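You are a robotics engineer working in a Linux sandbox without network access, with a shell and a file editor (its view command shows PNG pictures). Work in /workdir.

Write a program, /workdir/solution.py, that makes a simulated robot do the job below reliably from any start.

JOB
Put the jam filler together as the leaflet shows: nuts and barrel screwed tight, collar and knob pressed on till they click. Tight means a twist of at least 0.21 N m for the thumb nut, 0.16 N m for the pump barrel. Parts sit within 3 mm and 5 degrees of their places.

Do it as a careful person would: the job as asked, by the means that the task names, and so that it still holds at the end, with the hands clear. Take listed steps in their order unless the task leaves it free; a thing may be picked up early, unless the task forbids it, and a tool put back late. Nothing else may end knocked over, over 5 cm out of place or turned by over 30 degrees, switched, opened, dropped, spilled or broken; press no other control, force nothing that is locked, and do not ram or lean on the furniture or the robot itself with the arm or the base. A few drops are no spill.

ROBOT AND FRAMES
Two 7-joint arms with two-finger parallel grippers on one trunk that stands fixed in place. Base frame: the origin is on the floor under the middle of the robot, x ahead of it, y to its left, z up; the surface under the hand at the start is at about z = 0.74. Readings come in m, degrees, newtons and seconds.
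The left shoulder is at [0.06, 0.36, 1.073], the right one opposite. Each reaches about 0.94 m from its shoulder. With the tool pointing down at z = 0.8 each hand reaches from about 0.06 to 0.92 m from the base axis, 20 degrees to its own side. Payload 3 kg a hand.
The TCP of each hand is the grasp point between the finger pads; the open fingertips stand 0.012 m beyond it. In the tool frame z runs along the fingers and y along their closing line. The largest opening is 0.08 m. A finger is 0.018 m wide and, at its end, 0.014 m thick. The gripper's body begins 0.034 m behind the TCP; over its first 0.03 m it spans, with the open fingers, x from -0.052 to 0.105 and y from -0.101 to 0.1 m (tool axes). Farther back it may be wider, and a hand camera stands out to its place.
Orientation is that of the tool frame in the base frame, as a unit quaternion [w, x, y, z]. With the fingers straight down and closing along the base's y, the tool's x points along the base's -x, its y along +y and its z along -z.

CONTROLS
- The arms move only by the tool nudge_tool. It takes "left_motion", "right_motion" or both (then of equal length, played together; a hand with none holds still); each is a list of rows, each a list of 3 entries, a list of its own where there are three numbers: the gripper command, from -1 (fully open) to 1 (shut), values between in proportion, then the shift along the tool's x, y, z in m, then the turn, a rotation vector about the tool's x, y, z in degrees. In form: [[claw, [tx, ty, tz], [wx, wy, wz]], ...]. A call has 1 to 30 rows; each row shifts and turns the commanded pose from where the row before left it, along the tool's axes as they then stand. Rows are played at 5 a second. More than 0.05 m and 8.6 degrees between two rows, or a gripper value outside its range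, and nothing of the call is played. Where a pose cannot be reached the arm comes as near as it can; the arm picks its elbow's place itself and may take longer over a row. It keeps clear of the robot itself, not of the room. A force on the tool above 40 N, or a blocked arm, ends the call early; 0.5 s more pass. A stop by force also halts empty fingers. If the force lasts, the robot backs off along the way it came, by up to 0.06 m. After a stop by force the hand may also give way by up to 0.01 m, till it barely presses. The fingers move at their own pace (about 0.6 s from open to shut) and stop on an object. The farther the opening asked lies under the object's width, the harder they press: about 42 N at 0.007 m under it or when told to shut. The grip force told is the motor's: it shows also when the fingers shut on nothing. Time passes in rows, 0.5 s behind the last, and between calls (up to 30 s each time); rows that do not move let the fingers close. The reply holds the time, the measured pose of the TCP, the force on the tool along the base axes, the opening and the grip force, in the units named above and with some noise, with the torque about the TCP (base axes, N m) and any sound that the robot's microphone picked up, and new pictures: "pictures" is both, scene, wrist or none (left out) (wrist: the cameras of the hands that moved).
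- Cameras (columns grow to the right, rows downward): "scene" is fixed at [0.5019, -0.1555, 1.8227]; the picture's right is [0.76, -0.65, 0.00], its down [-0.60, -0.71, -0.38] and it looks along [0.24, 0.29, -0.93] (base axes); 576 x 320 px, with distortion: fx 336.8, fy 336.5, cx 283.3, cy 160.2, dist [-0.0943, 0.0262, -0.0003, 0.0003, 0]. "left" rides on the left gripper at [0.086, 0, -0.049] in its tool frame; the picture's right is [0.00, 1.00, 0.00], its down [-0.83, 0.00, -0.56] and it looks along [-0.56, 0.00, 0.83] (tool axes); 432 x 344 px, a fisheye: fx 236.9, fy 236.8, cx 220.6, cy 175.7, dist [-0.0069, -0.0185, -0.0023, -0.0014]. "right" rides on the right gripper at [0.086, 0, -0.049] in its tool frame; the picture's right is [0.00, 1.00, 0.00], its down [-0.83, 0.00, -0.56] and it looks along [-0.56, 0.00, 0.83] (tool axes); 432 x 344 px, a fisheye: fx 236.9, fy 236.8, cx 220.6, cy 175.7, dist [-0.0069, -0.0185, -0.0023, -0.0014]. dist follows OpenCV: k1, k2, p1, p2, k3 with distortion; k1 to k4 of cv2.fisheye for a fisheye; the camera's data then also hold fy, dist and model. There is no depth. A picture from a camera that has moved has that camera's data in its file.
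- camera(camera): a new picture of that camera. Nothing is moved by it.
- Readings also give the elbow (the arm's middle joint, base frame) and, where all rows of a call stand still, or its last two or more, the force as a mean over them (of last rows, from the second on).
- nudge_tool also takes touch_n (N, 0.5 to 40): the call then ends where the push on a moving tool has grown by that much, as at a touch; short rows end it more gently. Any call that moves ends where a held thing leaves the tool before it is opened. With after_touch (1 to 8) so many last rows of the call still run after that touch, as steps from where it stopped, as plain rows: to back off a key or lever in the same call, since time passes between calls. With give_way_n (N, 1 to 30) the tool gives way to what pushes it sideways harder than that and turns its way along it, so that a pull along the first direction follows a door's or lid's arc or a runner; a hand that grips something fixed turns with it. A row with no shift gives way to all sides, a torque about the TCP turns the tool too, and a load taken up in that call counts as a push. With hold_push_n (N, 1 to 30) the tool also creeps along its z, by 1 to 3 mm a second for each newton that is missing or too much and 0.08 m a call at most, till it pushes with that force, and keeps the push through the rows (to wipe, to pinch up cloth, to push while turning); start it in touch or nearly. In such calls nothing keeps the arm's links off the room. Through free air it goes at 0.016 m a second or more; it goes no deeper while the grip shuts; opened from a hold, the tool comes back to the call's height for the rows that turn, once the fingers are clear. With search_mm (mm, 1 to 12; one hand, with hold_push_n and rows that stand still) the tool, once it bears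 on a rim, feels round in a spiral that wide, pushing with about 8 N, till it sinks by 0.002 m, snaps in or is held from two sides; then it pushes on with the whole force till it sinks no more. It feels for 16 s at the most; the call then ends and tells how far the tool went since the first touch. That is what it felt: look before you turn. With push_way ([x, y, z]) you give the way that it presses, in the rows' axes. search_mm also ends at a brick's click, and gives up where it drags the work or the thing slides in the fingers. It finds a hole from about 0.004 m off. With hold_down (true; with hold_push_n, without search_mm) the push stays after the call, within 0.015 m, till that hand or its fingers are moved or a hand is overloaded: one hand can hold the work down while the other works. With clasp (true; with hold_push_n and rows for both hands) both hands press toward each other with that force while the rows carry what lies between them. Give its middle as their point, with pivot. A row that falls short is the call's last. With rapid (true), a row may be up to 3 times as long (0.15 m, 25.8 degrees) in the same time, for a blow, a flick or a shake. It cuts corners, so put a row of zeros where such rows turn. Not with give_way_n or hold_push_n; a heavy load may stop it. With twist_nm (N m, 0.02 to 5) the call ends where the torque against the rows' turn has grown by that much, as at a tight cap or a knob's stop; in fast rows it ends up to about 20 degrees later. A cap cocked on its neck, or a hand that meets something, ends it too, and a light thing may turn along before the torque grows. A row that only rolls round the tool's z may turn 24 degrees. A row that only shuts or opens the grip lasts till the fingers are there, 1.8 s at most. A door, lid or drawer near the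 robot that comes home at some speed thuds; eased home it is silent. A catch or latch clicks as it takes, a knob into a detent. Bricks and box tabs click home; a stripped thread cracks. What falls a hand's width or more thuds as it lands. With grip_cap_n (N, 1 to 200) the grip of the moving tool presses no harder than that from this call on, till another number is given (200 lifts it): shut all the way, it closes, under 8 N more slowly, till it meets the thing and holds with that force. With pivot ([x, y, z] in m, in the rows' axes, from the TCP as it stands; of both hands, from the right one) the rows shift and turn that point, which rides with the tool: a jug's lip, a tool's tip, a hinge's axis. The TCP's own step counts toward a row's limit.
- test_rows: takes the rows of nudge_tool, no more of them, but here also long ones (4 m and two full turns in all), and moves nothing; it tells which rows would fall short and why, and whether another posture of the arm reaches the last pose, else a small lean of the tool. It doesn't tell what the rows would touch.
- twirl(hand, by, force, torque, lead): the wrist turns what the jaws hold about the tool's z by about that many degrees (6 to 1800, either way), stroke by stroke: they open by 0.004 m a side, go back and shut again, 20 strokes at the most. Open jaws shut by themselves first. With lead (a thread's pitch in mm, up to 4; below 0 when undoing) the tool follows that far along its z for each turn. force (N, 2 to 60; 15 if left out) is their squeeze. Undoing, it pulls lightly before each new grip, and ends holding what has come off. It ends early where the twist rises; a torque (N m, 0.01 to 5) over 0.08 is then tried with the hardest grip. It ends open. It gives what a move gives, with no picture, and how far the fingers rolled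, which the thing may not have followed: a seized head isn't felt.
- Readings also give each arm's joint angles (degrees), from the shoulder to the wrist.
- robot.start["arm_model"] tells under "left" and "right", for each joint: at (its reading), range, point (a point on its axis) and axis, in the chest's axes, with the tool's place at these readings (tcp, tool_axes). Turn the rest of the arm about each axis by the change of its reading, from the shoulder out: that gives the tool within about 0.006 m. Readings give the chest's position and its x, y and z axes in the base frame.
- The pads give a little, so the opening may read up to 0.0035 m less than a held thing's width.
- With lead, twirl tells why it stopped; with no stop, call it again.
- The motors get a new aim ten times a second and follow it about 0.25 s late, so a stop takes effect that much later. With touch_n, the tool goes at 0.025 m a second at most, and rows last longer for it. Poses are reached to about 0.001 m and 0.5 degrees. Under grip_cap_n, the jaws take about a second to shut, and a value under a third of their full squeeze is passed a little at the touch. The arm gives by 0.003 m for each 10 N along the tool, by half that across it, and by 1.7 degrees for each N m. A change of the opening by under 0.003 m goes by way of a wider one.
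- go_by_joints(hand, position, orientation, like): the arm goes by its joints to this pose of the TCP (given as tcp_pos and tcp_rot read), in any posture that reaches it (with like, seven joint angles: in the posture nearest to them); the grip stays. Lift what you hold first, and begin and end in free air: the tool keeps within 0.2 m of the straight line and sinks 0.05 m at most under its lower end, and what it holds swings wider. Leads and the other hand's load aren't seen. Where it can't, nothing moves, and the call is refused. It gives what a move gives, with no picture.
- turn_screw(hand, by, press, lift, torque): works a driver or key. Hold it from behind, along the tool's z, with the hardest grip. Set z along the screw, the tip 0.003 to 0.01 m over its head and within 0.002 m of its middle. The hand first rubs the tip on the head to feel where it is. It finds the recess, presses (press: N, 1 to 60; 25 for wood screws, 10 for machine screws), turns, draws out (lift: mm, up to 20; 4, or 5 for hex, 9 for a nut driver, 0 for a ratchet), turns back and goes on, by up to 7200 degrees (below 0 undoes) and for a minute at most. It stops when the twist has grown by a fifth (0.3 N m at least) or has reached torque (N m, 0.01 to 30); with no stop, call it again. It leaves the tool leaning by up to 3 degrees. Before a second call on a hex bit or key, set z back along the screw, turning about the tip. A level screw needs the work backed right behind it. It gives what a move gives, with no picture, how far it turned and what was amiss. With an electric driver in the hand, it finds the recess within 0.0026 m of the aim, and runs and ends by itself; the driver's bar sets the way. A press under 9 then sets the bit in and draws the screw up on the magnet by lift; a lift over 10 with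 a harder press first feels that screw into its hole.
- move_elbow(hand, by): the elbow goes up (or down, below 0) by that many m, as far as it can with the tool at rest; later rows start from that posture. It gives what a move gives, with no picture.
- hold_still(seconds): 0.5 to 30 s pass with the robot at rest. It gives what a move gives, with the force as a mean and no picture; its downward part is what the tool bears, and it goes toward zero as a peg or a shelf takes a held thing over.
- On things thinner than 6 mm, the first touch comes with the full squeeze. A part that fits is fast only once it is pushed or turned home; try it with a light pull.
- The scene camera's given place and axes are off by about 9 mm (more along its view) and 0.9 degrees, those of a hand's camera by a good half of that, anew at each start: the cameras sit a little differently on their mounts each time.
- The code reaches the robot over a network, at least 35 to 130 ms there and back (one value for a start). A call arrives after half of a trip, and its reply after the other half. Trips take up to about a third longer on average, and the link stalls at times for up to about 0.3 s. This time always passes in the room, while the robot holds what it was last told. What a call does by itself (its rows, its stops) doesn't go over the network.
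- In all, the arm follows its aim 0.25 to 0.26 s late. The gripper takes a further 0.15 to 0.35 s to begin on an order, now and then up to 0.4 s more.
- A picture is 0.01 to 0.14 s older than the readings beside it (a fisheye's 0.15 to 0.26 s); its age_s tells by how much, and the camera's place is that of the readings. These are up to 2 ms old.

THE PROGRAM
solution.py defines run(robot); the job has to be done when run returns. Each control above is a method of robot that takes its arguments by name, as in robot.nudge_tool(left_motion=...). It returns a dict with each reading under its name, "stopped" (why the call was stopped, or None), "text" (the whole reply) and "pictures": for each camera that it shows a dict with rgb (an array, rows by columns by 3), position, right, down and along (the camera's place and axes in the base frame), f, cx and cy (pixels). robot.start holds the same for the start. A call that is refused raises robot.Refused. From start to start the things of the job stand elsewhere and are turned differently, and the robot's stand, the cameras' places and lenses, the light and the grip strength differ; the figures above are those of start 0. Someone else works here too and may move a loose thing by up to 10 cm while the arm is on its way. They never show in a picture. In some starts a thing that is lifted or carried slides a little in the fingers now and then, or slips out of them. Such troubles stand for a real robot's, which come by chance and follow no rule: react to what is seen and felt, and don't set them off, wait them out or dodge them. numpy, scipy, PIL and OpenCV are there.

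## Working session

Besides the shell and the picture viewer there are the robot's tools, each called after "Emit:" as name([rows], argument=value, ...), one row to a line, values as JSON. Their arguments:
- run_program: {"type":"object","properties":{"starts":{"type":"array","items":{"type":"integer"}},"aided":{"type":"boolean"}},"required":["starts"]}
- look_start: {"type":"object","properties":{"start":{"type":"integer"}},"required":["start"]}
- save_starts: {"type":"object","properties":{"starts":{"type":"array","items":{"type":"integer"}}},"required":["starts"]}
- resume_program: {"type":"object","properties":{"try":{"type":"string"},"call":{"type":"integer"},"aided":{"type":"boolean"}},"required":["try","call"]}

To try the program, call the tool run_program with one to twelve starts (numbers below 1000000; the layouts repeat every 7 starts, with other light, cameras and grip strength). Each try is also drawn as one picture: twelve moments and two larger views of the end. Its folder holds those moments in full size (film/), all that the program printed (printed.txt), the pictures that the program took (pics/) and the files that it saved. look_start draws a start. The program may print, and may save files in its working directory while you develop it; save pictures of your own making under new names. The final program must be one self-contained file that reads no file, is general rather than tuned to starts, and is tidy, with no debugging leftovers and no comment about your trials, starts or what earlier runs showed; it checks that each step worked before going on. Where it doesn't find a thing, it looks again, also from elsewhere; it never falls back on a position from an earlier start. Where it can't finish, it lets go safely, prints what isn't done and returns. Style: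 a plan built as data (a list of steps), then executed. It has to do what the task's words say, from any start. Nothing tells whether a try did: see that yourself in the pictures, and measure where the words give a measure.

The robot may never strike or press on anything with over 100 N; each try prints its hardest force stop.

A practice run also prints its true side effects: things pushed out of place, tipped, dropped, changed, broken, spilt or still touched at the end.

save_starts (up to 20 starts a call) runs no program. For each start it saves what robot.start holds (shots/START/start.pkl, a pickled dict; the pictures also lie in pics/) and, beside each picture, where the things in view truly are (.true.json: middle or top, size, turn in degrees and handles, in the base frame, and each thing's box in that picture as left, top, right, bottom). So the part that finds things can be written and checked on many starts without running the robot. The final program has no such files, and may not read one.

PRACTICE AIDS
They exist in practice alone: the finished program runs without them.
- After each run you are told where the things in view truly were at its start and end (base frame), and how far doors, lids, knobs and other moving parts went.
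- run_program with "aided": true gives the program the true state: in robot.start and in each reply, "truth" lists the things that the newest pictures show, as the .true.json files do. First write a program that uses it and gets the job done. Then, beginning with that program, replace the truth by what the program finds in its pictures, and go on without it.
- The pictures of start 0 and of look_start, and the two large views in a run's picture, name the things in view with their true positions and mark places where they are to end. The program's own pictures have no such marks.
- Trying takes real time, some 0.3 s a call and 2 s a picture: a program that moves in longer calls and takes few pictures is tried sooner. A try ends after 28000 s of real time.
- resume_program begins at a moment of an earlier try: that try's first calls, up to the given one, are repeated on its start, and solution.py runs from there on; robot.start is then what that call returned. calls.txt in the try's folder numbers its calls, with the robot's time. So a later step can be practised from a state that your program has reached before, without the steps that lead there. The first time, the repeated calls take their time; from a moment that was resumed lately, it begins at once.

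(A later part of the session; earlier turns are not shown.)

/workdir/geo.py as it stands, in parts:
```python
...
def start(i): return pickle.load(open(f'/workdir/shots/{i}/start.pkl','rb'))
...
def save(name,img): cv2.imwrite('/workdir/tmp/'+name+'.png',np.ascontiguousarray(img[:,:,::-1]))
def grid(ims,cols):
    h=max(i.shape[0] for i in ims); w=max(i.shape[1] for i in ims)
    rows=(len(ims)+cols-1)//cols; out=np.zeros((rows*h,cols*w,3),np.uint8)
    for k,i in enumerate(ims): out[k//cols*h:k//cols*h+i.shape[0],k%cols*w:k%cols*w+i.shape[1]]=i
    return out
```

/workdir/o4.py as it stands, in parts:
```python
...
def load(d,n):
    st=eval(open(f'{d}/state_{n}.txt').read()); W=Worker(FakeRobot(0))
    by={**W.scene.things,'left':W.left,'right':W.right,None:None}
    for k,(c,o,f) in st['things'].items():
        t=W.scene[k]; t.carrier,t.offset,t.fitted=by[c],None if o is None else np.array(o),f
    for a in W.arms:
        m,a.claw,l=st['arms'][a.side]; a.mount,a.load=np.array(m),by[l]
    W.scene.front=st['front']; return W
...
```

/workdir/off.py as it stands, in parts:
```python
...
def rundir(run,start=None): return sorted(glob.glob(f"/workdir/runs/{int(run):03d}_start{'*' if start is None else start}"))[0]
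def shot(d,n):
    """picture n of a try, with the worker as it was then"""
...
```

```bash
cd /workdir; sed -n 296,316p src/e_handling.py; cat exp/inject.py; cat sim.py | head -120
```

```text
    def deliver(self, arm, tool):
        """Carries the load to a pose and measures how it sits, for it may have slid or turned on the way."""
        self.travel(arm, arm.within_reach(shifted(tool, 0.03 * UP), 3 * MM))
        above, early = arm.pose, arm.look()
        self.keep_hold(arm)
        arm.move(arm.within_reach(tool, MM), 0.012)
        late = arm.look()
        self.keep_hold(arm)
        thing, tool = arm.load, arm.pose
        pictures = [early.carried(tool @ inverse(above)), late]
        pose, quality = fit(thing.shape, thing.pose, pictures, (1, 0.3, 0.5, 0.3, 0.5, 0.4), tool)
        shifts = np.array(list(product(np.arange(-14, 14.1), [0], np.arange(-8, 22.1)))) * MM @ tool[:3, :3].T
        starts = [scan(thing.shape, spun(thing.pose, pitch, tool[:3, 3], tool[:3, 1]), pictures, shifts)
                  for pitch in (0, -8, 8, -16, 16, -26, 26)]
        for start, _ in starts[:1] + sorted(starts[1:], key=lambda start: -start[1])[:2]:
            trial = fit(thing.shape, start, pictures, (3, 0.3, 3, 0.3, 3, 0.4), tool)
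            pose, quality = trial if trial[1] > quality + 0.1 else (pose, quality)
        log("held", thing, pose, quality, late)  #DEV
        if quality < 0.35:
            raise Setback(f"the {thing.name} is not to be seen in the fingers")

import os, zlib
_prepare = prepare
T0 = time.time()
def prepare(w, done):
    m = re.search(r'start(\d+)', os.getcwd())
    seed = int(m.group(1)) if m else zlib.crc32(repr((w.left.pose.round(4).tolist(), w.left.force.tolist())).encode())
    rng = DEV['rng'] = np.random.default_rng(seed)
    group = DEV['group'] = 'BC'[seed % 2]
    trace('GROUP', group, os.getcwd(), seed); print('group', group)
    DEV['limit'] = 2100
    if group == 'B':
        SKIP.extend([4, 5, 13, 14, 15, 16, 17])
        DEV['drops'] = {str(rng.choice(['left nozzle', 'right nozzle'])), 'barrel', 'piston', 'collar', 'knob'}
        DEV['shoves'] = {'collar'}
    else:
        SKIP.extend([6, 7, 8, 9, 10, 11, 12, 17])
        DEV['drops'] = {str(rng.choice(['left nut', 'right nut'])), 'cage', 'hopper', 'lid'}
        DEV['shoves'] = {'cage'} | ({'block'} if rng.random() < 0.5 else set())
        DEV['tumble'] = True
        for n in (4, 5): PLAN[n] = Step(PLAN[n].title, put_in, PLAN[n].seat)
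    _prepare(w, done)
_begin = begin
def begin(w, number, title):
    if time.time() - T0 > 5200: raise Stop()
    DEV['n%d' % number] = DEV.get('n%d' % number, 0) + 1
    seat = PLAN[number].seat
    if DEV['n%d' % number] > 5: raise Stop()
    _begin(w, number, title)
    if seat and seat.part in DEV['shoves']:
        DEV['shoves'].remove(seat.part)
        try: w.shove(w.scene[seat.part])
        except Setback as e: trace('SHOVE FAILED', e)
    DEV['force board'] = number == 9
_ways = Worker.ways
def ways(self, thing, *a, **k):
    if DEV.get('force board') and thing.name == 'piston' and DEV['n9'] == 1: return {}
    return _ways(self, thing, *a, **k)
Worker.ways = ways
_pick = Worker.pick
def pick(self, thing, arm, grip, hold):
    _pick(self, thing, arm, grip, hold)
    rng, seat = DEV['rng'], PLAN[DEV['step']].seat
    DEV['rows'] = None
    if thing.name == 'block' and DEV.pop('tumble', False):
        start = arm.pose
        roll = rng.uniform(55, 80) * (1 if rng.random() < 0.2 else -1)
        at = ground(thing.middle) + rng.uniform(0.1, 0.8) * (self.scene['base'].place - thing.place) + UP * rng.uniform(0.14, 0.17)
        up = arm.within_reach(shifted(start, 0.14 * UP), 0.005)
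        over = arm.within_reach(frame(at, start[:3, :3]), 0.005)
        arm.play(arm.line(start, up, 0.025) + arm.line(up, over, 0.03))
        axis = thing.pose[:3, 0]
        arm.play([arm.within_reach(spun(over, a, axis=axis), 0.005) for a in np.linspace(0, roll, 12)[1:]])
        trace('INJECT tumble', roll, at)
        arm.grip(0.08); arm.pause(1); 
        arm.play([arm.within_reach(shifted(spun(over, a, axis=axis), 0.04 * UP * (1 - a / roll)), 0.005) for a in np.linspace(roll, 0, 12)[1:]])
        arm.grip(0)
    elif seat and thing.name == seat.part and thing.name in DEV['drops']:
        DEV['drops'].remove(thing.name); DEV['rows'] = int(rng.integers(4, 16))
Worker.pick = pick
_call = Arm.call
def call(self, control, **k):
    key = self.side + '_motion'
    if control == 'nudge_tool' and self.load and DEV.get('rows') is not None and len(k) == 1:
        rows, n = k[key], DEV['rows']
        if n < len(rows):
            DEV['rows'] = None
            wide = float(np.clip(1 - (self.opening + 0.008) / 0.04, -1, 1))
            trace('INJECT', self.load.name, 'row', n, 'of', len(rows))
            _call(self, control, **{key: [[wide if i >= n else r[0], *r[1:]] for i, r in enumerate(rows)]})
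            _call(self, control, **{key: [[wide, [0, 0, 0], [0, 0, 0]]]})
            return _call(self, control, **{key: [[1, [0, 0, 0], [0, 0, 0]]]})
        DEV['rows'] -= len(rows)
    return _call(self, control, **k)
Arm.call = call
"""planning without physics or vision: python3 sim.py first last [v]"""
import os; os.environ['OMP_NUM_THREADS']=os.environ['OPENBLAS_NUM_THREADS']='1'
import off
from off import *
G=off.__dict__
LOG=[]
def trace(*a): LOG.append(' '.join(str(round(x,1) if isinstance(x,float) else x) for x in a))
G['trace']=trace; G['tell']=lambda *a:None; G['DEV']={}
def play(self,poses,**o):
    for p in poses:
        if self.slack(p)<-0.001: trace('REACH',self.side,self.slack(p)*1e3); break
    self.pose=poses[-1]; self.stopped=None; self.yaw=self.yaw_for(self.pose)
    if 'touch_n' in o: self.heard.append('snap')
class Pic: number=0
Arm.play=play; Arm.call=lambda self,c,**k:setattr(self,'stopped','torque asked' if c=='twirl' else None); Arm.look=lambda s:Pic()
def grip(self,o): self.opening=o or self.next_width
Arm.grip=grip
def shut_on(arm,thing,g): arm.opening=g.width*MM
Worker.shut_on=staticmethod(shut_on)
_seize=Worker.seize
def seize(self,arm,thing,g,hold):
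    arm.opening=g.opening*MM; _seize(self,arm,thing,g,hold)
Worker.seize=seize
def deliver(self,arm,tool):
    self.travel(arm, arm.within_reach(shifted(tool, 0.03 * UP), 3 * MM)); arm.move(arm.within_reach(tool, MM), 0.012); return Pic(),Pic()
Worker.deliver=deliver
Worker.locate=lambda w,t:t.found(t.last_pose,1.0)
Scene.confirm=lambda *a:True; Scene.find=lambda *a:True
def insp(w,seat,short,pictures):
    next(seat_views(w,seat)) if not pictures else 0
    seat.fill(w.scene,short)
G['inspect']=insp
def feel(self,pose,force,step=0):
    if force==4 and step==4*MM: self.play([pose]); return False
    self.play([pose],touch_n=1); return True
Arm.feel=feel
def layout(i):
    L={}; nuts=[]
    for t in truths(i):
        k=KIND.get(t['name'])
        if k in('base','board','block','lid','cage','collar','knob'): L[k]=(*t['centre'][:2],t['yaw'])
        if k=='nut' and all(length(np.subtract(t['centre'][:2],n[:2]))>0.01 for n in nuts): nuts.append((*t['centre'][:2],0))
    L.setdefault('board',(0.798,-0.126,-87))
    nuts.sort(); L['right nut'],L['left nut']=nuts[:2]
    return L
LAY=[layout(i) for i in range(7)]
def world(seed):
    rng=np.random.default_rng(seed); W=Worker(FakeRobot(seed%7)); sc=W.scene; sc.front=0.545
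    for n in LOOSE:
        t=sc[n]; A=np.array([l[n] for l in LAY]); lo,hi=A.min(0),A.max(0); pad=(hi-lo)*0.15
        for _ in range(500):
            x,y,yaw=LAY[seed][n] if seed<7 else rng.uniform(lo-pad,hi+pad)
            pose=rested(t.shape,np.array([x,y,TABLE]),yaw)
            if seed<7 or (clearance(t.shape,pose,sc.cloud())>0.012 and sc.vacant(t,pose) and apply(pose,t.shape.corners)[:,0].min()>0.56): break
        t.pose=pose
    for n,h in RACK.items(): sc[n].pose=sc['board'].pose@h
    return W
def play_plan(W,lo=2,hi=99):
    for n,step in enumerate(PLAN):
        if n<lo or n>hi: continue
        try: step.carry_out(W)
        except Setback as e: trace('SETBACK',step.title,e); return False
    return True
if __name__=='__main__':
  for seed in range(int(sys.argv[1]),int(sys.argv[2])+1):
    LOG.clear(); t0=time.time(); W=world(seed); ok=play_plan(W)
    print(seed,ok,round(time.time()-t0),'; '.join(l.replace('choose ','') for l in LOG if len(sys.argv)>3 and not l.startswith(('felt','tow')) or l.startswith(('SETB','REACH','stop','aside'))),flush=True)
```

```bash
cd /workdir; grep -n "#66[01] " runs/025_start59/log.txt | cut -c1-900; grep -h -o "out of reach, approached[^)]*)" runs/02[0-5]_start*/log.txt | sed 's/[0-9.]*[0-9] m/N m/g; s/row [0-9]*/row/g; s/[0-9.]* deg/N deg/' | sort | uniq -c | sort -rn | head -30; grep -n "66[0-2]" runs/025_start59/calls.txt | cut -c1-300 | head; ls runs/025_start59 | grep -v '^p[0-9]' | head -40
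```

```text
686:1636.5 #660 r 27  [717.2  45.9 831.9] y20.6 t19.1 F 0.2 -0.5 -0.2 M 0.01 0.01 0.03 w 16.6 24.5 right hand out of reach, approached as far as the arm can: row 16 (row 16: joint 1, 2 at its end (1 is at the shoulder); short by 0.013 m and 1.0 degrees)
687:1637.7 #661 r 14  [715.6  47.1 833. ] y20.3 t18.7 F -0.1 0.1 -0.9 M -0.01 -0.03 0.01 w 16.6 24.5 right hand out of reach, approached as far as the arm can: row 3 (row 3: joint 1, 2 at its end (1 is at the shoulder); short by 0.011 m and 1.0 degrees)
     10 out of reach, approached as far as the arm can: row (row: joint 1, 2 at its end (1 is at the shoulder)
      4 out of reach, approached as far as the arm can: row (row: the arm is stretched; short by N m and N degrees)
      1 out of reach, approached as far as the arm can: row (row: the arm would meet the other arm; short by N m and N degrees)
660:660 1636.5 s nudge_tool
661:661 1637.7 s nudge_tool
662:662 1638.8 s hold_still
calls.txt
film
film.png
log.txt
pics
printed.txt
solution.py
state_0.txt
state_1.txt
state_13.txt
state_14.txt
state_2.txt
state_3.txt
state_4.txt
state_5.txt
```

```bash
cd /workdir; python3 - <<'E'
import pickle,glob
s=pickle.load(open(glob.glob('shots/0/start.pkl')[0],'rb'))
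import pprint
pprint.pprint(s['arm_model'],width=200,compact=True)
print([k for k in s])
E
```

```text
{'left': {'at': [5.25, 2.13, -0.34, 114.1, 0.01, 63.78, 4.9],
          'axis': [[0.0, 0.0, -1.0], [0.0915, 0.9958, 0.0], [-0.037, 0.0034, -0.9993], [0.0855, 0.9963, 0.0002], [-0.8938, 0.0766, 0.442], [0.0855, 0.9963, 0.0], [0.0001, 0.0, 1.0]],
          'point': [[0.06, 0.36, 0.0], [0.06, 0.36, 0.0], [0.0717, 0.3589, 0.3158], [0.1538, 0.3519, 0.3127], [0.5334, 0.3193, 0.217], [0.5334, 0.3193, 0.217], [0.621, 0.3118, 0.11]],
          'range': [[-164.0, 164.0], [-99.0, 99.0], [-164.0, 164.0], [6.0, 174.0], [-164.0, 164.0], [-33.0, 179.0], [-209.0, 119.0]],
          'slides': [False, False, False, False, False, False, False],
          'tcp': [0.621, 0.3118, 0.01],
          'tool_axes': [[-1.0, 0.0001, 0.0001], [0.0001, 1.0, 0.0], [-0.0001, 0.0, -1.0]]},
 'right': {'at': [8.81, -4.91, 5.24, 128.64, 0.54, 56.26, 13.72],
           'axis': [[0.0, 0.0, 1.0], [-0.1531, 0.9882, 0.0], [-0.0846, -0.0131, 0.9963], [-0.2423, 0.9702, -0.0078], [0.8078, 0.1973, -0.5555], [-0.2373, 0.9714, 0.0], [0.0, 0.0, -1.0]],
           'point': [[0.06, -0.36, 0.0], [0.06, -0.36, 0.0], [0.0333, -0.3641, 0.3148], [0.113, -0.3442, 0.3219], [0.4675, -0.2568, 0.1772], [0.4675, -0.2568, 0.1772], [0.553, -0.2359, 0.0702]],
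           'range': [[-164.0, 164.0], [-99.0, 99.0], [-164.0, 164.0], [6.0, 174.0], [-164.0, 164.0], [-33.0, 179.0], [-209.0, 119.0]],
           'slides': [False, False, False, False, False, False, False],
           'tcp': [0.553, -0.2359, -0.0298],
           'tool_axes': [[-1.0, -0.0001, 0.0], [-0.0001, 1.0, 0.0], [0.0, 0.0, -1.0]]}}
['stopped', 'text', 'time', 'left_tcp_pos', 'left_tcp_rot', 'left_force', 'left_moment', 'left_grip_width', 'left_grasp_force', 'left_joint angles', 'left_elbow', 'right_tcp_pos', 'right_tcp_rot', 'right_force', 'right_moment', 'right_grip_width', 'right_grasp_force', 'right_joint angles', 'right_elbow', 'chest position', 'chest axes', 'pictures', 'arm_model']
```

```bash
cd /workdir; for s in 55 57 59; do echo "== $s"; G='LOST|CLOSE|LOCATED|SETBACK|INJECT|DROPPED|roll|relay|shove' W=260 ./lg 025 $s '=====.3' | head -24; done; cat off.py h3.py
```

```text
== 55
 255.8 INJECT tumble -60.459 [0.7565 0.3159 0.9026]
 270.4 SETBACK the block has slipped out of the fingers
 272.8 DROPPED block [0.6902 0.1785 0.8962]
 307.9 LOST block 38 [0.6902 0.1785 0.74 ] [([0.575, 0.332, 0.763], -72.0, 4)]
 352.5 LOST block 41 [0.77 0.3 0.74] [([0.575, 0.332, 0.763], -72.0, 4)]
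 397.9 LOST block 44 [0.77 0.05 0.74] [([0.575, 0.332, 0.763], -72.0, 4)]
 443.9 LOST block 47 [0.77 0.55 0.74] [([0.575, 0.332, 0.763], -72.0, 4)]
 489.1 CLOSE block 50 [0.9207 0.4136 0.7613] 0.292
 522.8 LOST block 53 [ 0.77 -0.2 0.74] [([0.575, 0.332, 0.763], -72.0, 4)]
 522.8 SETBACK the block is nowhere to be seen
 594.3 LOST block 59 [0.6902 0.1785 0.74 ] [([0.575, 0.332, 0.763], -72.0, 4)]
 638.9 LOST block 62 [0.77 0.3 0.74] [([0.575, 0.332, 0.763], -72.0, 4)]
 684.4 LOST block 65 [0.77 0.05 0.74] [([0.575, 0.332, 0.763], -72.0, 4)]
 730.5 LOST block 68 [0.77 0.55 0.74] [([0.575, 0.332, 0.763], -72.0, 4)]
 779.6 LOST block 71 [ 0.77 -0.2 0.74] [([0.575, 0.332, 0.763], -72.0, 4)]
 779.6 SETBACK the block is nowhere to be seen
 851.3 LOST block 77 [0.6902 0.1785 0.74 ] [([0.575, 0.332, 0.763], -72.0, 4)]
 895.9 LOST block 80 [0.77 0.3 0.74] [([0.575, 0.332, 0.763], -72.0, 4)]
 941.5 LOST block 83 [0.77 0.05 0.74] [([0.575, 0.332, 0.763], -72.0, 4)]
 987.6 LOST block 86 [0.77 0.55 0.74] [([0.575, 0.332, 0.763], -72.0, 4)]
1033.1 CLOSE block 89 [0.9289 0.3883 0.7573] 0.349
1067.3 LOST block 92 [ 0.77 -0.2 0.74] [([0.575, 0.332, 0.763], -72.0, 4)]
1067.3 SETBACK the block is nowhere to be seen
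1140.6 LOST block 98 [0.6902 0.1785 0.74 ] [([0.575, 0.332, 0.763], -72.0, 4)]
== 57
 177.4 shove block left [-0.05 0. 0. ] 15
 209.0 LOST block 25 [0.8201 0.4792 0.74 ] [([0.826, 0.479, 0.756], -108.0, 0)]
 254.0 CLOSE block 28 [0.8258 0.4787 0.7557] 0.95
 254.0 LOCATED block q 0.95 pic 25 [834.3 476. 739.6] yaw -108.0 lean [ 0. -0.] d err [-0.2 -0.2 -0.6] tyaw -108.0 ttilt 0
 313.2 SETBACK the block is not where it was
 335.9 LOST block 38 [0.8255 0.4788 0.74 ] [([0.826, 0.479, 0.756], -108.0, 0)]
 380.9 CLOSE block 41 [0.8255 0.4789 0.7559] 0.949
 380.9 LOCATED block q 0.95 pic 38 [834.3 476.1 739.8] yaw -108.1 lean [-0. -0.] d err [-0.3 -0.1 -0.4] tyaw -108.0 ttilt 0
 421.5 INJECT tumble -76.031 [0.767 0.3653 0.8848]
 436.0 SETBACK the block has slipped out of the fingers
 438.5 DROPPED block [0.693 0.1785 0.8954]
 473.9 LOST block 51 [0.693 0.1785 0.74 ] [([0.575, 0.379, 0.76], -139.0, 8)]
 518.7 LOST block 54 [0.77 0.3 0.74] [([0.575, 0.379, 0.76], -139.0, 8)]
 564.2 LOST block 57 [0.77 0.05 0.74] [([0.575, 0.379, 0.76], -139.0, 8)]
 610.1 LOST block 60 [0.77 0.55 0.74] [([0.575, 0.379, 0.76], -139.0, 8)]
 659.1 LOST block 63 [ 0.77 -0.2 0.74] [([0.575, 0.379, 0.76], -139.0, 8)]
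 659.1 SETBACK the block is nowhere to be seen
 731.0 LOST block 69 [0.693 0.1785 0.74 ] [([0.575, 0.379, 0.76], -139.0, 8)]
 775.5 LOST block 72 [0.77 0.3 0.74] [([0.575, 0.379, 0.76], -139.0, 8)]
 820.9 LOST block 75 [0.77 0.05 0.74] [([0.575, 0.379, 0.76], -139.0, 8)]
 867.0 LOST block 78 [0.77 0.55 0.74] [([0.575, 0.379, 0.76], -139.0, 8)]
 916.0 LOST block 81 [ 0.77 -0.2 0.74] [([0.575, 0.379, 0.76], -139.0, 8)]
 916.0 SETBACK the block is nowhere to be seen
 987.8 LOST block 87 [0.693 0.1785 0.74 ] [([0.575, 0.379, 0.76], -139.0, 8)]
== 59
 234.9 INJECT tumble -57.924 [0.7941 0.3844 0.8848]
 248.6 SETBACK the block has slipped out of the fingers
 251.0 DROPPED block [0.7029 0.1939 0.8964]
 285.9 LOST block 35 [0.7029 0.1939 0.74 ] [([0.594, 0.393, 0.756], -75.0, 0)]
 330.5 LOST block 38 [0.772 0.3 0.74 ] [([0.594, 0.393, 0.756], -75.0, 0)]
 376.0 LOST block 41 [0.772 0.05 0.74 ] [([0.594, 0.393, 0.756], -75.0, 0)]
 422.1 LOST block 44 [0.772 0.55 0.74 ] [([0.594, 0.393, 0.756], -75.0, 0)]
 470.8 LOST block 47 [ 0.772 -0.2 0.74 ] [([0.594, 0.393, 0.756], -75.0, 0)]
 470.8 SETBACK the block is nowhere to be seen
 542.3 LOST block 53 [0.7029 0.1939 0.74 ] [([0.594, 0.393, 0.756], -75.0, 0)]
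 587.0 LOST block 56 [0.772 0.3 0.74 ] [([0.594, 0.393, 0.756], -75.0, 0)]
 632.3 LOST block 59 [0.772 0.05 0.74 ] [([0.594, 0.393, 0.756], -75.0, 0)]
 678.4 LOST block 62 [0.772 0.55 0.74 ] [([0.594, 0.393, 0.756], -75.0, 0)]
 723.6 CLOSE block 65 [0.6032 0.4286 0.7561] 0.933
 723.6 LOCATED block q 0.93 pic 62 [602.4 394.9 740.2] yaw -75.5 lean [-0. 0.] d err [-0.3 -0.4 0.1] tyaw -75.0 ttilt 0
 880.2 INJECT right nut row 11 of 28
 890.1 SETBACK the right nut has slipped out of the fingers
 892.5 DROPPED right nut [0.7419 0.1217 0.8889]
 925.6 LOST right nut 89 [0.7419 0.1217 0.74 ] [([0.676, 0.272, 0.827], -101.0, 0), ([0.73, 0.338, 0.747], 53.0, 180)]
 964.0 LOST right nut 92 [0.772 0.05 0.74 ] [([0.676, 0.272, 0.827], -101.0, 0), ([0.73, 0.338, 0.747], 53.0, 180)]
 997.9 LOST right nut 95 [0.772 0.3 0.74 ] [([0.676, 0.272, 0.827], -101.0, 0), ([0.73, 0.338, 0.747], 53.0, 180)]
1038.6 CLOSE right nut 98 [0.7302 0.3379 0.747 ] 0.808
1038.6 LOCATED right nut q 0.81 pic 95 [730. 338.1 754.3] yaw -29.3 lean [ 0. -0.] d err [-0. 0.1 -0. ] tyaw 53.0 ttilt 180
1171.0 shove cage left [-0.0483 -0.0129 0. ] 0
"""offline helpers: load program parts and old pictures"""
import glob, pickle, json, sys, time
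import numpy as np, cv2
np.set_printoptions(suppress=True,precision=4,linewidth=200)
def log(*a,**k): pass
def trace(*a,**k): pass
def tell(*a,**k): pass
DEV={'truth':[]}
for f in ['a_geometry','b_vision','c_motion','d_search','e_handling','f_job']:
    try: src=open(f'/workdir/src/{f}.py').read()
    except FileNotFoundError: continue
    exec(compile(src,f'/workdir/src/{f}.py','exec'))
from geo import save, grid, pk
class FakeArm:
    def __init__(s,mount=None): s.mount=np.eye(4) if mount is None else mount
def qpose(r,h):
    q=r[h+'_tcp_rot']; return frame(r[h+'_tcp_pos'],Rotation.from_quat([q[1],q[2],q[3],q[0]]).as_matrix())
def oldpic(run,n,arm,h='left'):
    d=pk(glob.glob(f'/workdir/runs/{run}_*/{n}.pkl')[0]); r=d['last']
    p=Picture(d['pic'],arm,[(hand_shapes(r[h+'_grip_width'])[0],qpose(r,h))]); p.raw=d['pic']['rgb']; return p
def overlay(pic,items,size=480,pad=15,others=(),whole=False):
    U=[]
    for shape,pose in items:
        for t,X,px,n in outline(shape,pose,pic,others,2): U.append(px)
    U=np.vstack(U) if U else np.array([[0,0],[432,344.]]); lo,hi=U.min(0),U.max(0)
    if whole: lo,hi=np.array([15,0]),np.array([417,344])
    m=(lo+hi)/2; half=(hi-lo).max()/2+pad; k=size/2/half
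    M=np.array([[-k,0,size/2+k*m[0]],[0,-k,size/2+k*m[1]]]); im=cv2.warpAffine(pic.raw,M,(size,size),flags=cv2.INTER_CUBIC)
    for q in U@M[:,:2].T+M[:,2]: cv2.circle(im,tuple((q*16).astype(int)),10,(0,255,255),-1,cv2.LINE_AA,4)
    return im
def flat(x,y,yaw,z=0.74): return frame([x,y,z],turn(UP*yaw))
def show(p): return f"{(p[:3,3]*1e3).round(2)} yaw {bearing(p[:3,0]):.2f} lean {swing(UP,p[:3,2])[:2].round(2)}"
def truths(s):
    T={}
    for f in sorted(glob.glob(f'/workdir/shots/{s%7}/pics/*.true.json')+glob.glob(f'/workdir/shots/{s%7+7}/pics/*.true.json')):
        for t in json.load(open(f))['things']: T[(t['name'],tuple(t['centre']))]=t
    return list(T.values())
KIND={'filler base':'base','pump block':'block','jam nozzle':'nozzle','valve cage':'cage','valve ball':'ball','jam hopper':'hopper','hopper lid':'lid','piston':'piston','thumb nut':'nut','pump barrel':'barrel','barrel collar':'collar','pump knob':'knob','draining board':'board'}
def terr(thing,T):
    c=[t for t in T if KIND.get(t['name'])==thing.kind]
    if not c or not thing.known: return None
    t=min(c,key=lambda t:length(t['centre']-thing.middle)); return (thing.middle-t['centre'])*1e3,t
class FakeRobot:
    def __init__(s,i): s.start=pk(f'/workdir/shots/{i}/start.pkl')
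def rundir(run,start=None): return sorted(glob.glob(f"/workdir/runs/{int(run):03d}_start{'*' if start is None else start}"))[0]
def shot(d,n):
    """picture n of a try, with the worker as it was then"""
    s=pk(f'{d}/p{n}.pkl'); W=Worker(FakeRobot(0)); st=s['state']
    by={**W.scene.things,'left':W.left,'right':W.right,None:None}
    for k,(c,o,f) in st['things'].items():
        t=W.scene[k]; t.carrier,t.offset,t.fitted=by[c],None if o is None else np.array(o),f
    for a in W.arms:
        m,a.claw,l=st['arms'][a.side]; a.mount,a.load=np.array(m),by[l]
    W.scene.front=st['front']
    arm=by[s['side']]; arm.pose,arm.opening=s['pose'],s['opening']
    data={**s['data'],'rgb':cv2.imdecode(s['data']['rgb'],1)}
    p=Picture(data,arm); p.raw=data['rgb']; p.truth=s['truth']; p.W=W; p.number=n
    return p
def sheet(d,ns,name='a',cols=4,lines=True,k=1.0):
    ims=[]
    for n in ns:
        p=shot(d,n); sc=p.W.scene; im=cv2.resize(np.ascontiguousarray(p.raw[::-1,::-1]),None,fx=k,fy=k,interpolation=cv2.INTER_CUBIC)
        if lines:
            for t in sc.known():
                for _,X,px,_n in outline(t.shape,t.pose,p,sc.screens(t),4):
                    for q in (np.array([431,343])-px+.5)*k-.5: cv2.circle(im,tuple((q*16).astype(int)),8,(0,255,255),-1,cv2.LINE_AA,4)
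        cv2.putText(im,str(n),(4,16),0,0.6,(255,255,0),2); ims.append(im)
    save(name,grid(ims,cols))
"""hunt offline: h3.py run start name first_pic span [x y]"""
import os; os.environ['OMP_NUM_THREADS']=os.environ['OPENBLAS_NUM_THREADS']='1'
from off import *
def go(run,s,name,n,span,at=None,top=4):
    d=rundir(run,s); P=[shot(d,n+k) for k in range(3)]; W=P[0].W; sc=W.scene; t=sc[name]
    for p in P: p.arm=P[0].arm
    if t.offset is not None: t.lose()
    T=[x for x in P[0].truth if KIND.get(x['name'])==t.kind]
    if at is None:
        e=P[0].eye; r=e[:3,2]; at=e[:3,3]+r*(TABLE-e[2,3])/r[2]
    t0=time.time(); R=sc.hunt(t,P,np.array([*at[:2],TABLE]),span)
    print(run,s,n,'at',np.round(at,3),[(x['centre'],x['yaw'],x['tilt']) for x in T],f'{time.time()-t0:.0f}s')
    seen=[]
    for m,pose in R:
        key=(apply(pose,t.shape.middle),pose[:3,2],pose[:3,0])
        if len(seen)<top and all(length(key[0]-k[0])>0.004 or key[1]@k[1]<0.95 or (t.kind=='block' and key[2]@k[2]<0.9) for k in seen):
            seen.append(key); print('   ',round(m,2),key[0].round(3),'yaw',round(bearing(pose[:3,0])),'tilt',round(tilt_of(pose)))
    return P,t,R
if __name__=='__main__':
    ims=[]
    for a in ((23,28,'block',60),(23,28,'block',63),(23,29,'block',56),(23,37,'block',100),(23,37,'block',103),(23,35,'block',79)):
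        P,t,R=go(*a,0.17)
        ims+=[overlay(P[0],[(t.shape,R[0][1])],400)]
    save('a',grid(ims,3))
```

```bash
cd /workdir; cat src/b_vision.py
```

```text
# ---------------------------------------------------------------- pictures

def balance(first, second):
    return (first - second) / (first + second + 0.15)


def brightness(rgb):
    return np.log(rgb.mean(-1) + 0.05)


TONES = {
    "red": lambda rgb: balance(rgb[..., 0], rgb[..., 1]) / 0.35,
    "green": lambda rgb: balance(rgb[..., 1], rgb[..., 0]) / 0.2,
    "blue": lambda rgb: balance(rgb[..., 2], rgb[..., 0]) / 0.25,
    "unblue": lambda rgb: balance(rgb[..., 0], rgb[..., 2]) / 0.25,
    "yellow": lambda rgb: balance(rgb[..., 1], rgb[..., 2]) / 0.3,
    "dark": lambda rgb: -brightness(rgb) / 0.45,
    "dim": lambda rgb: -brightness(rgb) / 0.25,
}
PLAIN = {"steel": 0.35, "faint": 0.2}


def contrast(tone, inside, outside):
    """How well two colours fit the inside and the outside of an outline, from -1 to 1."""
    if tone in PLAIN:
        change = np.linalg.norm(np.log(inside + 0.05) - np.log(outside + 0.05), axis=-1) / PLAIN[tone]
    else:
        change = TONES[tone](inside) - TONES[tone](outside)
    return np.clip(change, -1, 1)


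class Picture:
    """A fisheye picture of a hand camera, with its colours scaled so that the counter is white."""

    def __init__(self, data, arm):
        self.arm, self.tool, self.fingers, self.load = arm, arm.pose, arm.fingers, arm.load
        self.told = frame(data["position"], Rotation.from_matrix(
            np.array([data["right"], data["down"], data["along"]], float).T).as_matrix())
        self.focal = np.array([data["f"], data["fy"]], float)
        self.centre = np.array([data["cx"], data["cy"]], float)
        self.dist = np.asarray(data["dist"], float)
        rgb = np.asarray(data["rgb"], np.float32)
        self.size = np.array(rgb.shape[1::-1])
        sample = rgb[::4, ::4].reshape(-1, 3) + 1
        sample = sample[sample.min(1) > 0.62 * sample.max(1)]
        white = np.median(sample[sample.sum(1) >= np.median(sample.sum(1))], axis=0)
        self.rgb = cv2.GaussianBlur(rgb / white.astype(np.float32), (0, 0), 0.6)

    @property
    def eye(self):
        return self.told @ self.arm.mount

    def carried(self, move):
        """The picture as if the hand, with all that it holds, had been moved."""
        other = copy.copy(self)
        other.told, other.tool = move @ self.told, move @ self.tool
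        return other

    def screens(self, shape):
        """What the hand and its load put before the lens when this shape is looked for."""
        screens = [(self.fingers, self.tool), (PALM, self.tool)]
        if self.load is not None and self.load is self.arm.load and self.load.shape is not shape:
            screens.append((self.load.shape, self.tool @ self.load.offset))
        return screens

    def stretch(self, angle):
        square = angle * angle
        k = self.dist
        return 1 + square * (k[0] + square * (k[1] + square * (k[2] + square * k[3])))

    def project(self, points):
        local = apply(inverse(self.eye), points)
        aside = np.hypot(local[..., 0], local[..., 1]) + 1e-12
        angle = np.minimum(np.arctan2(aside, local[..., 2]), 1.4)
        return local[..., :2] * (angle * self.stretch(angle) / aside)[..., None] * self.focal + self.centre

    def rays(self, pixels):
        flat = (np.asarray(pixels, float) - self.centre) / self.focal
        bent = np.linalg.norm(flat, axis=-1, keepdims=True) + 1e-12
        angle = bent
        for _ in range(6):
            angle = np.minimum(bent / self.stretch(angle), 1.4)
        return np.concatenate([flat / bent * np.sin(angle), np.cos(angle)], -1) @ self.eye[:3, :3].T

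    def on_level(self, pixels, height):
        """Where the pixels' rays meet a level plane."""
        rays, origin = self.rays(pixels), self.eye[:3, 3]
        return origin + rays * ((height - origin[2]) / np.minimum(rays[..., 2:], -1e-3))

    def shows(self, pixels, margin=5):
        inside = np.all((pixels > margin) & (pixels < self.size - 1 - margin), axis=-1)
        return inside & (np.linalg.norm((pixels - self.centre) / self.focal, axis=-1) < 0.98)

    def colours(self, pixels, smooth=cv2.INTER_LINEAR):
        pixels = pixels.astype(np.float32)
        return np.maximum(cv2.remap(self.rgb, pixels[..., 0], pixels[..., 1], smooth,
                                    borderMode=cv2.BORDER_REPLICATE), 0)

    def pixel_size(self, point):
        return length(point - self.eye[:3, 3]) / self.focal[0]

    def blobs(self, tone):
        """The pixels of each patch of this tone."""
        if tone == "dark":
            level = brightness(self.rgb)
            around = cv2.morphologyEx(level, cv2.MORPH_CLOSE, np.ones((71, 71), np.uint8))
            mask = (level < around - 0.65) & (self.rgb.min(-1) > 0.5 * self.rgb.max(-1) - 0.03)
        else:
            mask = TONES[tone](self.rgb) > 0.7
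            if tone in ("green", "blue"):
                mask &= self.rgb.argmax(-1) == (1 if tone == "green" else 2)
            if tone == "yellow":
                mask &= self.rgb[..., 0] > 0.9 * self.rgb[..., 1]
        count, labels, stats, _ = cv2.connectedComponentsWithStats(mask.astype(np.uint8))
        return [np.argwhere(labels == k)[:, ::-1] for k in range(1, count) if stats[k, cv2.CC_STAT_AREA] >= 25]


# ---------------------------------------------------------------- outlines

def rim_of(piece, pose, picture, spacing):
    """Points along a piece's outline as the picture sees it, and the way along it at each."""
    points = apply(pose, piece.points)
    eye = picture.eye
    sight = points - eye[:3, 3]
    ahead = unit(sight.mean(0))
    depth = sight @ ahead
    if depth.min() < 0.005:
        return np.zeros((0, 3)), np.zeros((0, 3))
    right = unit(cross(eye[:3, 1], ahead))
    flat = np.c_[sight @ right, sight @ cross(ahead, right)] / depth[:, None] * picture.focal
    loop = cv2.convexHull(flat.astype(np.float32), returnPoints=False).ravel()
    loop = np.append(loop, loop[0])
    run = np.r_[0, np.cumsum(np.linalg.norm(np.diff(flat[loop], axis=0), axis=1))]
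    marks = np.linspace(0, run[-1], int(np.clip(run[-1] / spacing, 8, 500 / spacing)), endpoint=False)
    marks += marks[1] / 2
    leg = np.clip(np.searchsorted(run, marks) - 1, 0, len(loop) - 2)
    start, way = points[loop[leg]], points[loop[leg + 1]] - points[loop[leg]]
    share = (marks - run[leg]) / np.maximum(run[leg + 1] - run[leg], 1e-9)
    return start + way * share[:, None], unit(way)


def outline(shape, pose, picture, others=(), spacing=2.5):
    """The visible outline of a shape: for each piece its tone, points, pixels and outward normals."""
    origin = picture.eye[:3, 3]
    centre = apply(pose, shape.middle) - origin
    screens = [(piece, pose, True) for piece in shape.solids]
    for other, where in list(others) + picture.screens(shape):
        for piece in other.solids:
            to_piece = apply(where, piece.middle) - origin
            along = np.clip(to_piece @ unit(centre), 0, length(centre))
            if length(to_piece - along * unit(centre)) < piece.radius + shape.radius:
                screens.append((piece, where, False))
    pieces = [piece for piece in shape.pieces if piece.shows(pose)]
    rims = [rim_of(piece, pose, picture, spacing) for piece in pieces]
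    owner = np.repeat(np.arange(len(pieces)), [len(points) for points, _ in rims])
    points, ways = (np.vstack(column) for column in zip(*rims))
    pixels = picture.project(points)
    along = unit(picture.project(points + ways * 1e-4) - pixels)
    normals = np.c_[along[:, 1], -along[:, 0]]
    seen, distance = picture.shows(pixels), np.linalg.norm(points - origin, axis=1)
    probes = origin + picture.rays([pixels + normals * out for out in (-1, 2.5)]) * distance[:, None]
    for screen, where, own in screens if seen.any() else ():
        itself = np.array([own and piece is screen for piece in pieces])[owner]
        merges = np.array([own and piece.hull is not None and piece.tone == screen.tone for piece in pieces])[owner]
        back = inverse(where)
        enter, leave = screen.crossing(apply(back, origin), apply(back, probes))
        seen &= itself | ~((enter < leave) & (merges | (enter < 1 - (4 if own else 2) * MM / distance))).any(0)
    masks = [(piece.tone, seen & (owner == index)) for index, piece in enumerate(pieces)]
    return [(tone, points[mask], pixels[mask], normals[mask]) for tone, mask in masks if mask.any()]


def extent(shape, pose, picture, others=()):
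    """About how many pixels of a shape's outline are in sight."""
    return 6 * sum(len(points) for _, points, _, _ in outline(shape, pose, picture, others, 6))


def match_edges(parts, picture, reach):
    """Looks across an outline for the picture's edges: points, normals, misfit in pixels, trust."""
    steps = np.arange(-reach - 2, reach + 2.01, 0.5)
    found = []
    for tone, points, pixels, normals in parts:
        profile = picture.colours(pixels[:, None] + steps[None, :, None] * normals[:, None], cv2.INTER_CUBIC)
        slope = np.linalg.norm(profile[:, 2:] - profile[:, :-2], axis=-1)
        before, here, after = slope[:, 2:-4], slope[:, 3:-3], slope[:, 4:-2]
        trust = contrast(tone, profile[:, :-8], profile[:, 8:]) * ((here >= before) & (here >= after))
        trust *= np.minimum(1, here / (0.4 * here.max(1, keepdims=True) + 1e-6))
        best = (trust * (1 - 0.35 * np.abs(steps[4:-4]) / reach)).argmax(1)
        pick = np.arange(len(best)), best
        bend = np.minimum(before[pick] - 2 * here[pick] + after[pick], -1e-6)
        misfit = steps[4:-4][best] + np.clip(0.25 * (before[pick] - after[pick]) / bend, -0.5, 0.5)
        found.append((points, normals, misfit, np.maximum(trust[pick], 0)))
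    if not found:
        return np.zeros((0, 3)), np.zeros((0, 2)), np.zeros(0), np.zeros(0)
    return tuple(np.concatenate(column) for column in zip(*found))


def sensitivity(picture, points, normals, about):
    """How far the points move along their normals, in pixels, per mm and degree in a frame."""
    pixels = picture.project(points)
    slope = np.stack([((picture.project(points + 1e-5 * axis) - pixels) * normals).sum(1) / 1e-5
                      for axis in np.eye(3)], axis=1)
    torque = np.cross(points - about[:3, 3], slope)
    return np.hstack([slope @ about[:3, :3] * MM, np.radians(torque @ about[:3, :3])])


def robust_step(slopes, misfit, trust, freedom, so_far, reach):
    """The change that best explains the misfit; freedom is how far each unknown may stray."""
    free = freedom > 0
    slopes, prior = slopes[:, free], (1.0 / freedom[free]) ** 2
    step = np.zeros(free.sum())
    for scale in np.geomspace(reach, max(0.45, reach / 6), 8):
        weight = trust / (1 + ((misfit - slopes @ step) / scale) ** 2)
        normal = slopes.T @ (slopes * weight[:, None]) + np.diag(prior)
        step = np.linalg.solve(normal, slopes.T @ (weight * misfit) - prior * so_far[free])
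    change = np.zeros(len(freedom))
    change[free] = step
    return change


def nudge(change):
    return frame(change[:3] * MM, turn(change[3:]))


def agreement(misfit, trust):
    """The share of an outline that lies on edges of the right kind."""
    if len(misfit) < 12:
        return 0.0
    return float(np.mean(np.minimum(1, 2 * trust) * (np.abs(misfit) < 1.3)))


def fit(shape, pose, pictures, freedom, about=None, others=(), reaches=(5, 3, 2)):
    """Moves a shape onto the pictures' edges, within its freedom (mm, degrees) in a frame."""
    about = frame(pose[:3, 3]) if about is None else about
    freedom, so_far, start = np.array(freedom, float), np.zeros(6), pose
    for reach in reaches:
        slopes, misfits, trusts = [], [], []
        for picture in pictures:
            points, normals, misfit, trust = match_edges(outline(shape, pose, picture, others), picture, reach)
            slopes.append(sensitivity(picture, points, normals, about @ frame(so_far[:3] * MM)))
            misfits.append(misfit)
            trusts.append(trust)
        slopes, misfit, trust = np.vstack(slopes), np.concatenate(misfits), np.concatenate(trusts)
        change = robust_step(slopes, misfit, trust, freedom, so_far, reach)
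        so_far += change
        pose = about @ nudge(so_far) @ inverse(about) @ start
    return pose, agreement(misfit - slopes @ change, trust)


def likeness(shape, pose, picture, shifts, others=(), spacing=6.0, blur=2.0):
    """For each shift of a shape, how strongly the picture shows its outline there."""
    total, count = np.zeros(len(shifts)), 0
    for tone, points, _, normals in outline(shape, pose, picture, others, spacing):
        pixels = picture.project(points[None] + shifts[:, None])
        across = contrast(tone, *[picture.colours(pixels + side * blur * normals) for side in SIDES])
        total += (across * picture.shows(pixels)).sum(1)
        count += len(points)
    return total / max(count, 10)


def scan(shape, pose, pictures, shifts, others=(), spacing=6.0):
    """The best of these shifts of a shape, and its likeness there."""
    scores = np.mean([likeness(shape, pose, picture, shifts, others, spacing) for picture in pictures], axis=0)
    sizes = np.linalg.norm(shifts, axis=1)
    best = int((scores - 0.04 * sizes / sizes.max()).argmax())
    return shifted(pose, shifts[best]), float(scores[best])


def level_shifts(span, step):
    marks = np.arange(-np.ceil(span / step), np.ceil(span / step) + 1) * step
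    return np.array(list(product(marks, marks, [0])))


def slide(shape, pose, picture, span, others=(), spacing=6.0):
    """The best place for a shape within a level span, and its likeness there."""
    shifts = level_shifts(span, 2 * picture.pixel_size(apply(pose, shape.middle)))
    return scan(shape, pose, [picture], shifts, others, spacing)


def calibrate(arm, thing, pictures, others):
    """Finds how a hand's camera really sits, from several views of one thing at rest."""
    freedom = np.array([8, 8, 8, 1, 1, 1, 30, 30, 0, 0, 0, 10], float)
    so_far = np.r_[arm.mount[:3, 3] / MM, turn_of(arm.mount), np.zeros(6)]
    for round_, reach in enumerate((3, 8, 5, 3, 2, 2)):
        slopes, misfits, trusts = [], [], []
        for picture in pictures:
            pose = thing.pose
            if round_ == 0:
                pose, _ = slide(thing.shape, pose, picture, 0.03, others)
                pose, _ = fit(thing.shape, pose, [picture], (20, 20, 20, 0, 0, 5), None, others, (8, 5, 3))
            points, normals, misfit, trust = match_edges(outline(thing.shape, pose, picture, others), picture, reach)
            believed = apply(thing.pose @ inverse(pose), points)
            misfits.append(misfit + ((picture.project(points) - picture.project(believed)) * normals).sum(1))
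            slopes.append(np.hstack([-sensitivity(picture, believed, normals, picture.eye),
                                     sensitivity(picture, believed, normals, frame(thing.place))]))
            trusts.append(trust)
        slopes, misfit, trust = np.vstack(slopes), np.concatenate(misfits), np.concatenate(trusts)
        change = robust_step(slopes, misfit, trust, freedom, so_far, 20 if round_ == 0 else reach)
        so_far += change
        arm.mount = nudge(so_far[:6])
        thing.pose = shifted(spun(thing.pose, change[11]), change[6:9] * MM)
    return agreement(misfit - slopes @ change, trust)
```

```bash
cd /workdir; python3 - <<'E'
from off import *
ims=[]
for s,ns in ((55,(38,40,41,43)),(57,(51,54,55,56)),(59,(38,39,40,44))):
    d=rundir(25,s)
    for n in ns:
        p=shot(d,n); im=np.ascontiguousarray(p.raw[::-1,::-1]).copy(); cv2.putText(im,f'{s}/{n}',(4,16),0,0.6,(255,255,0),2); ims.append(im)
save('a',grid(ims,4))
E
```

```text
(no output)
```

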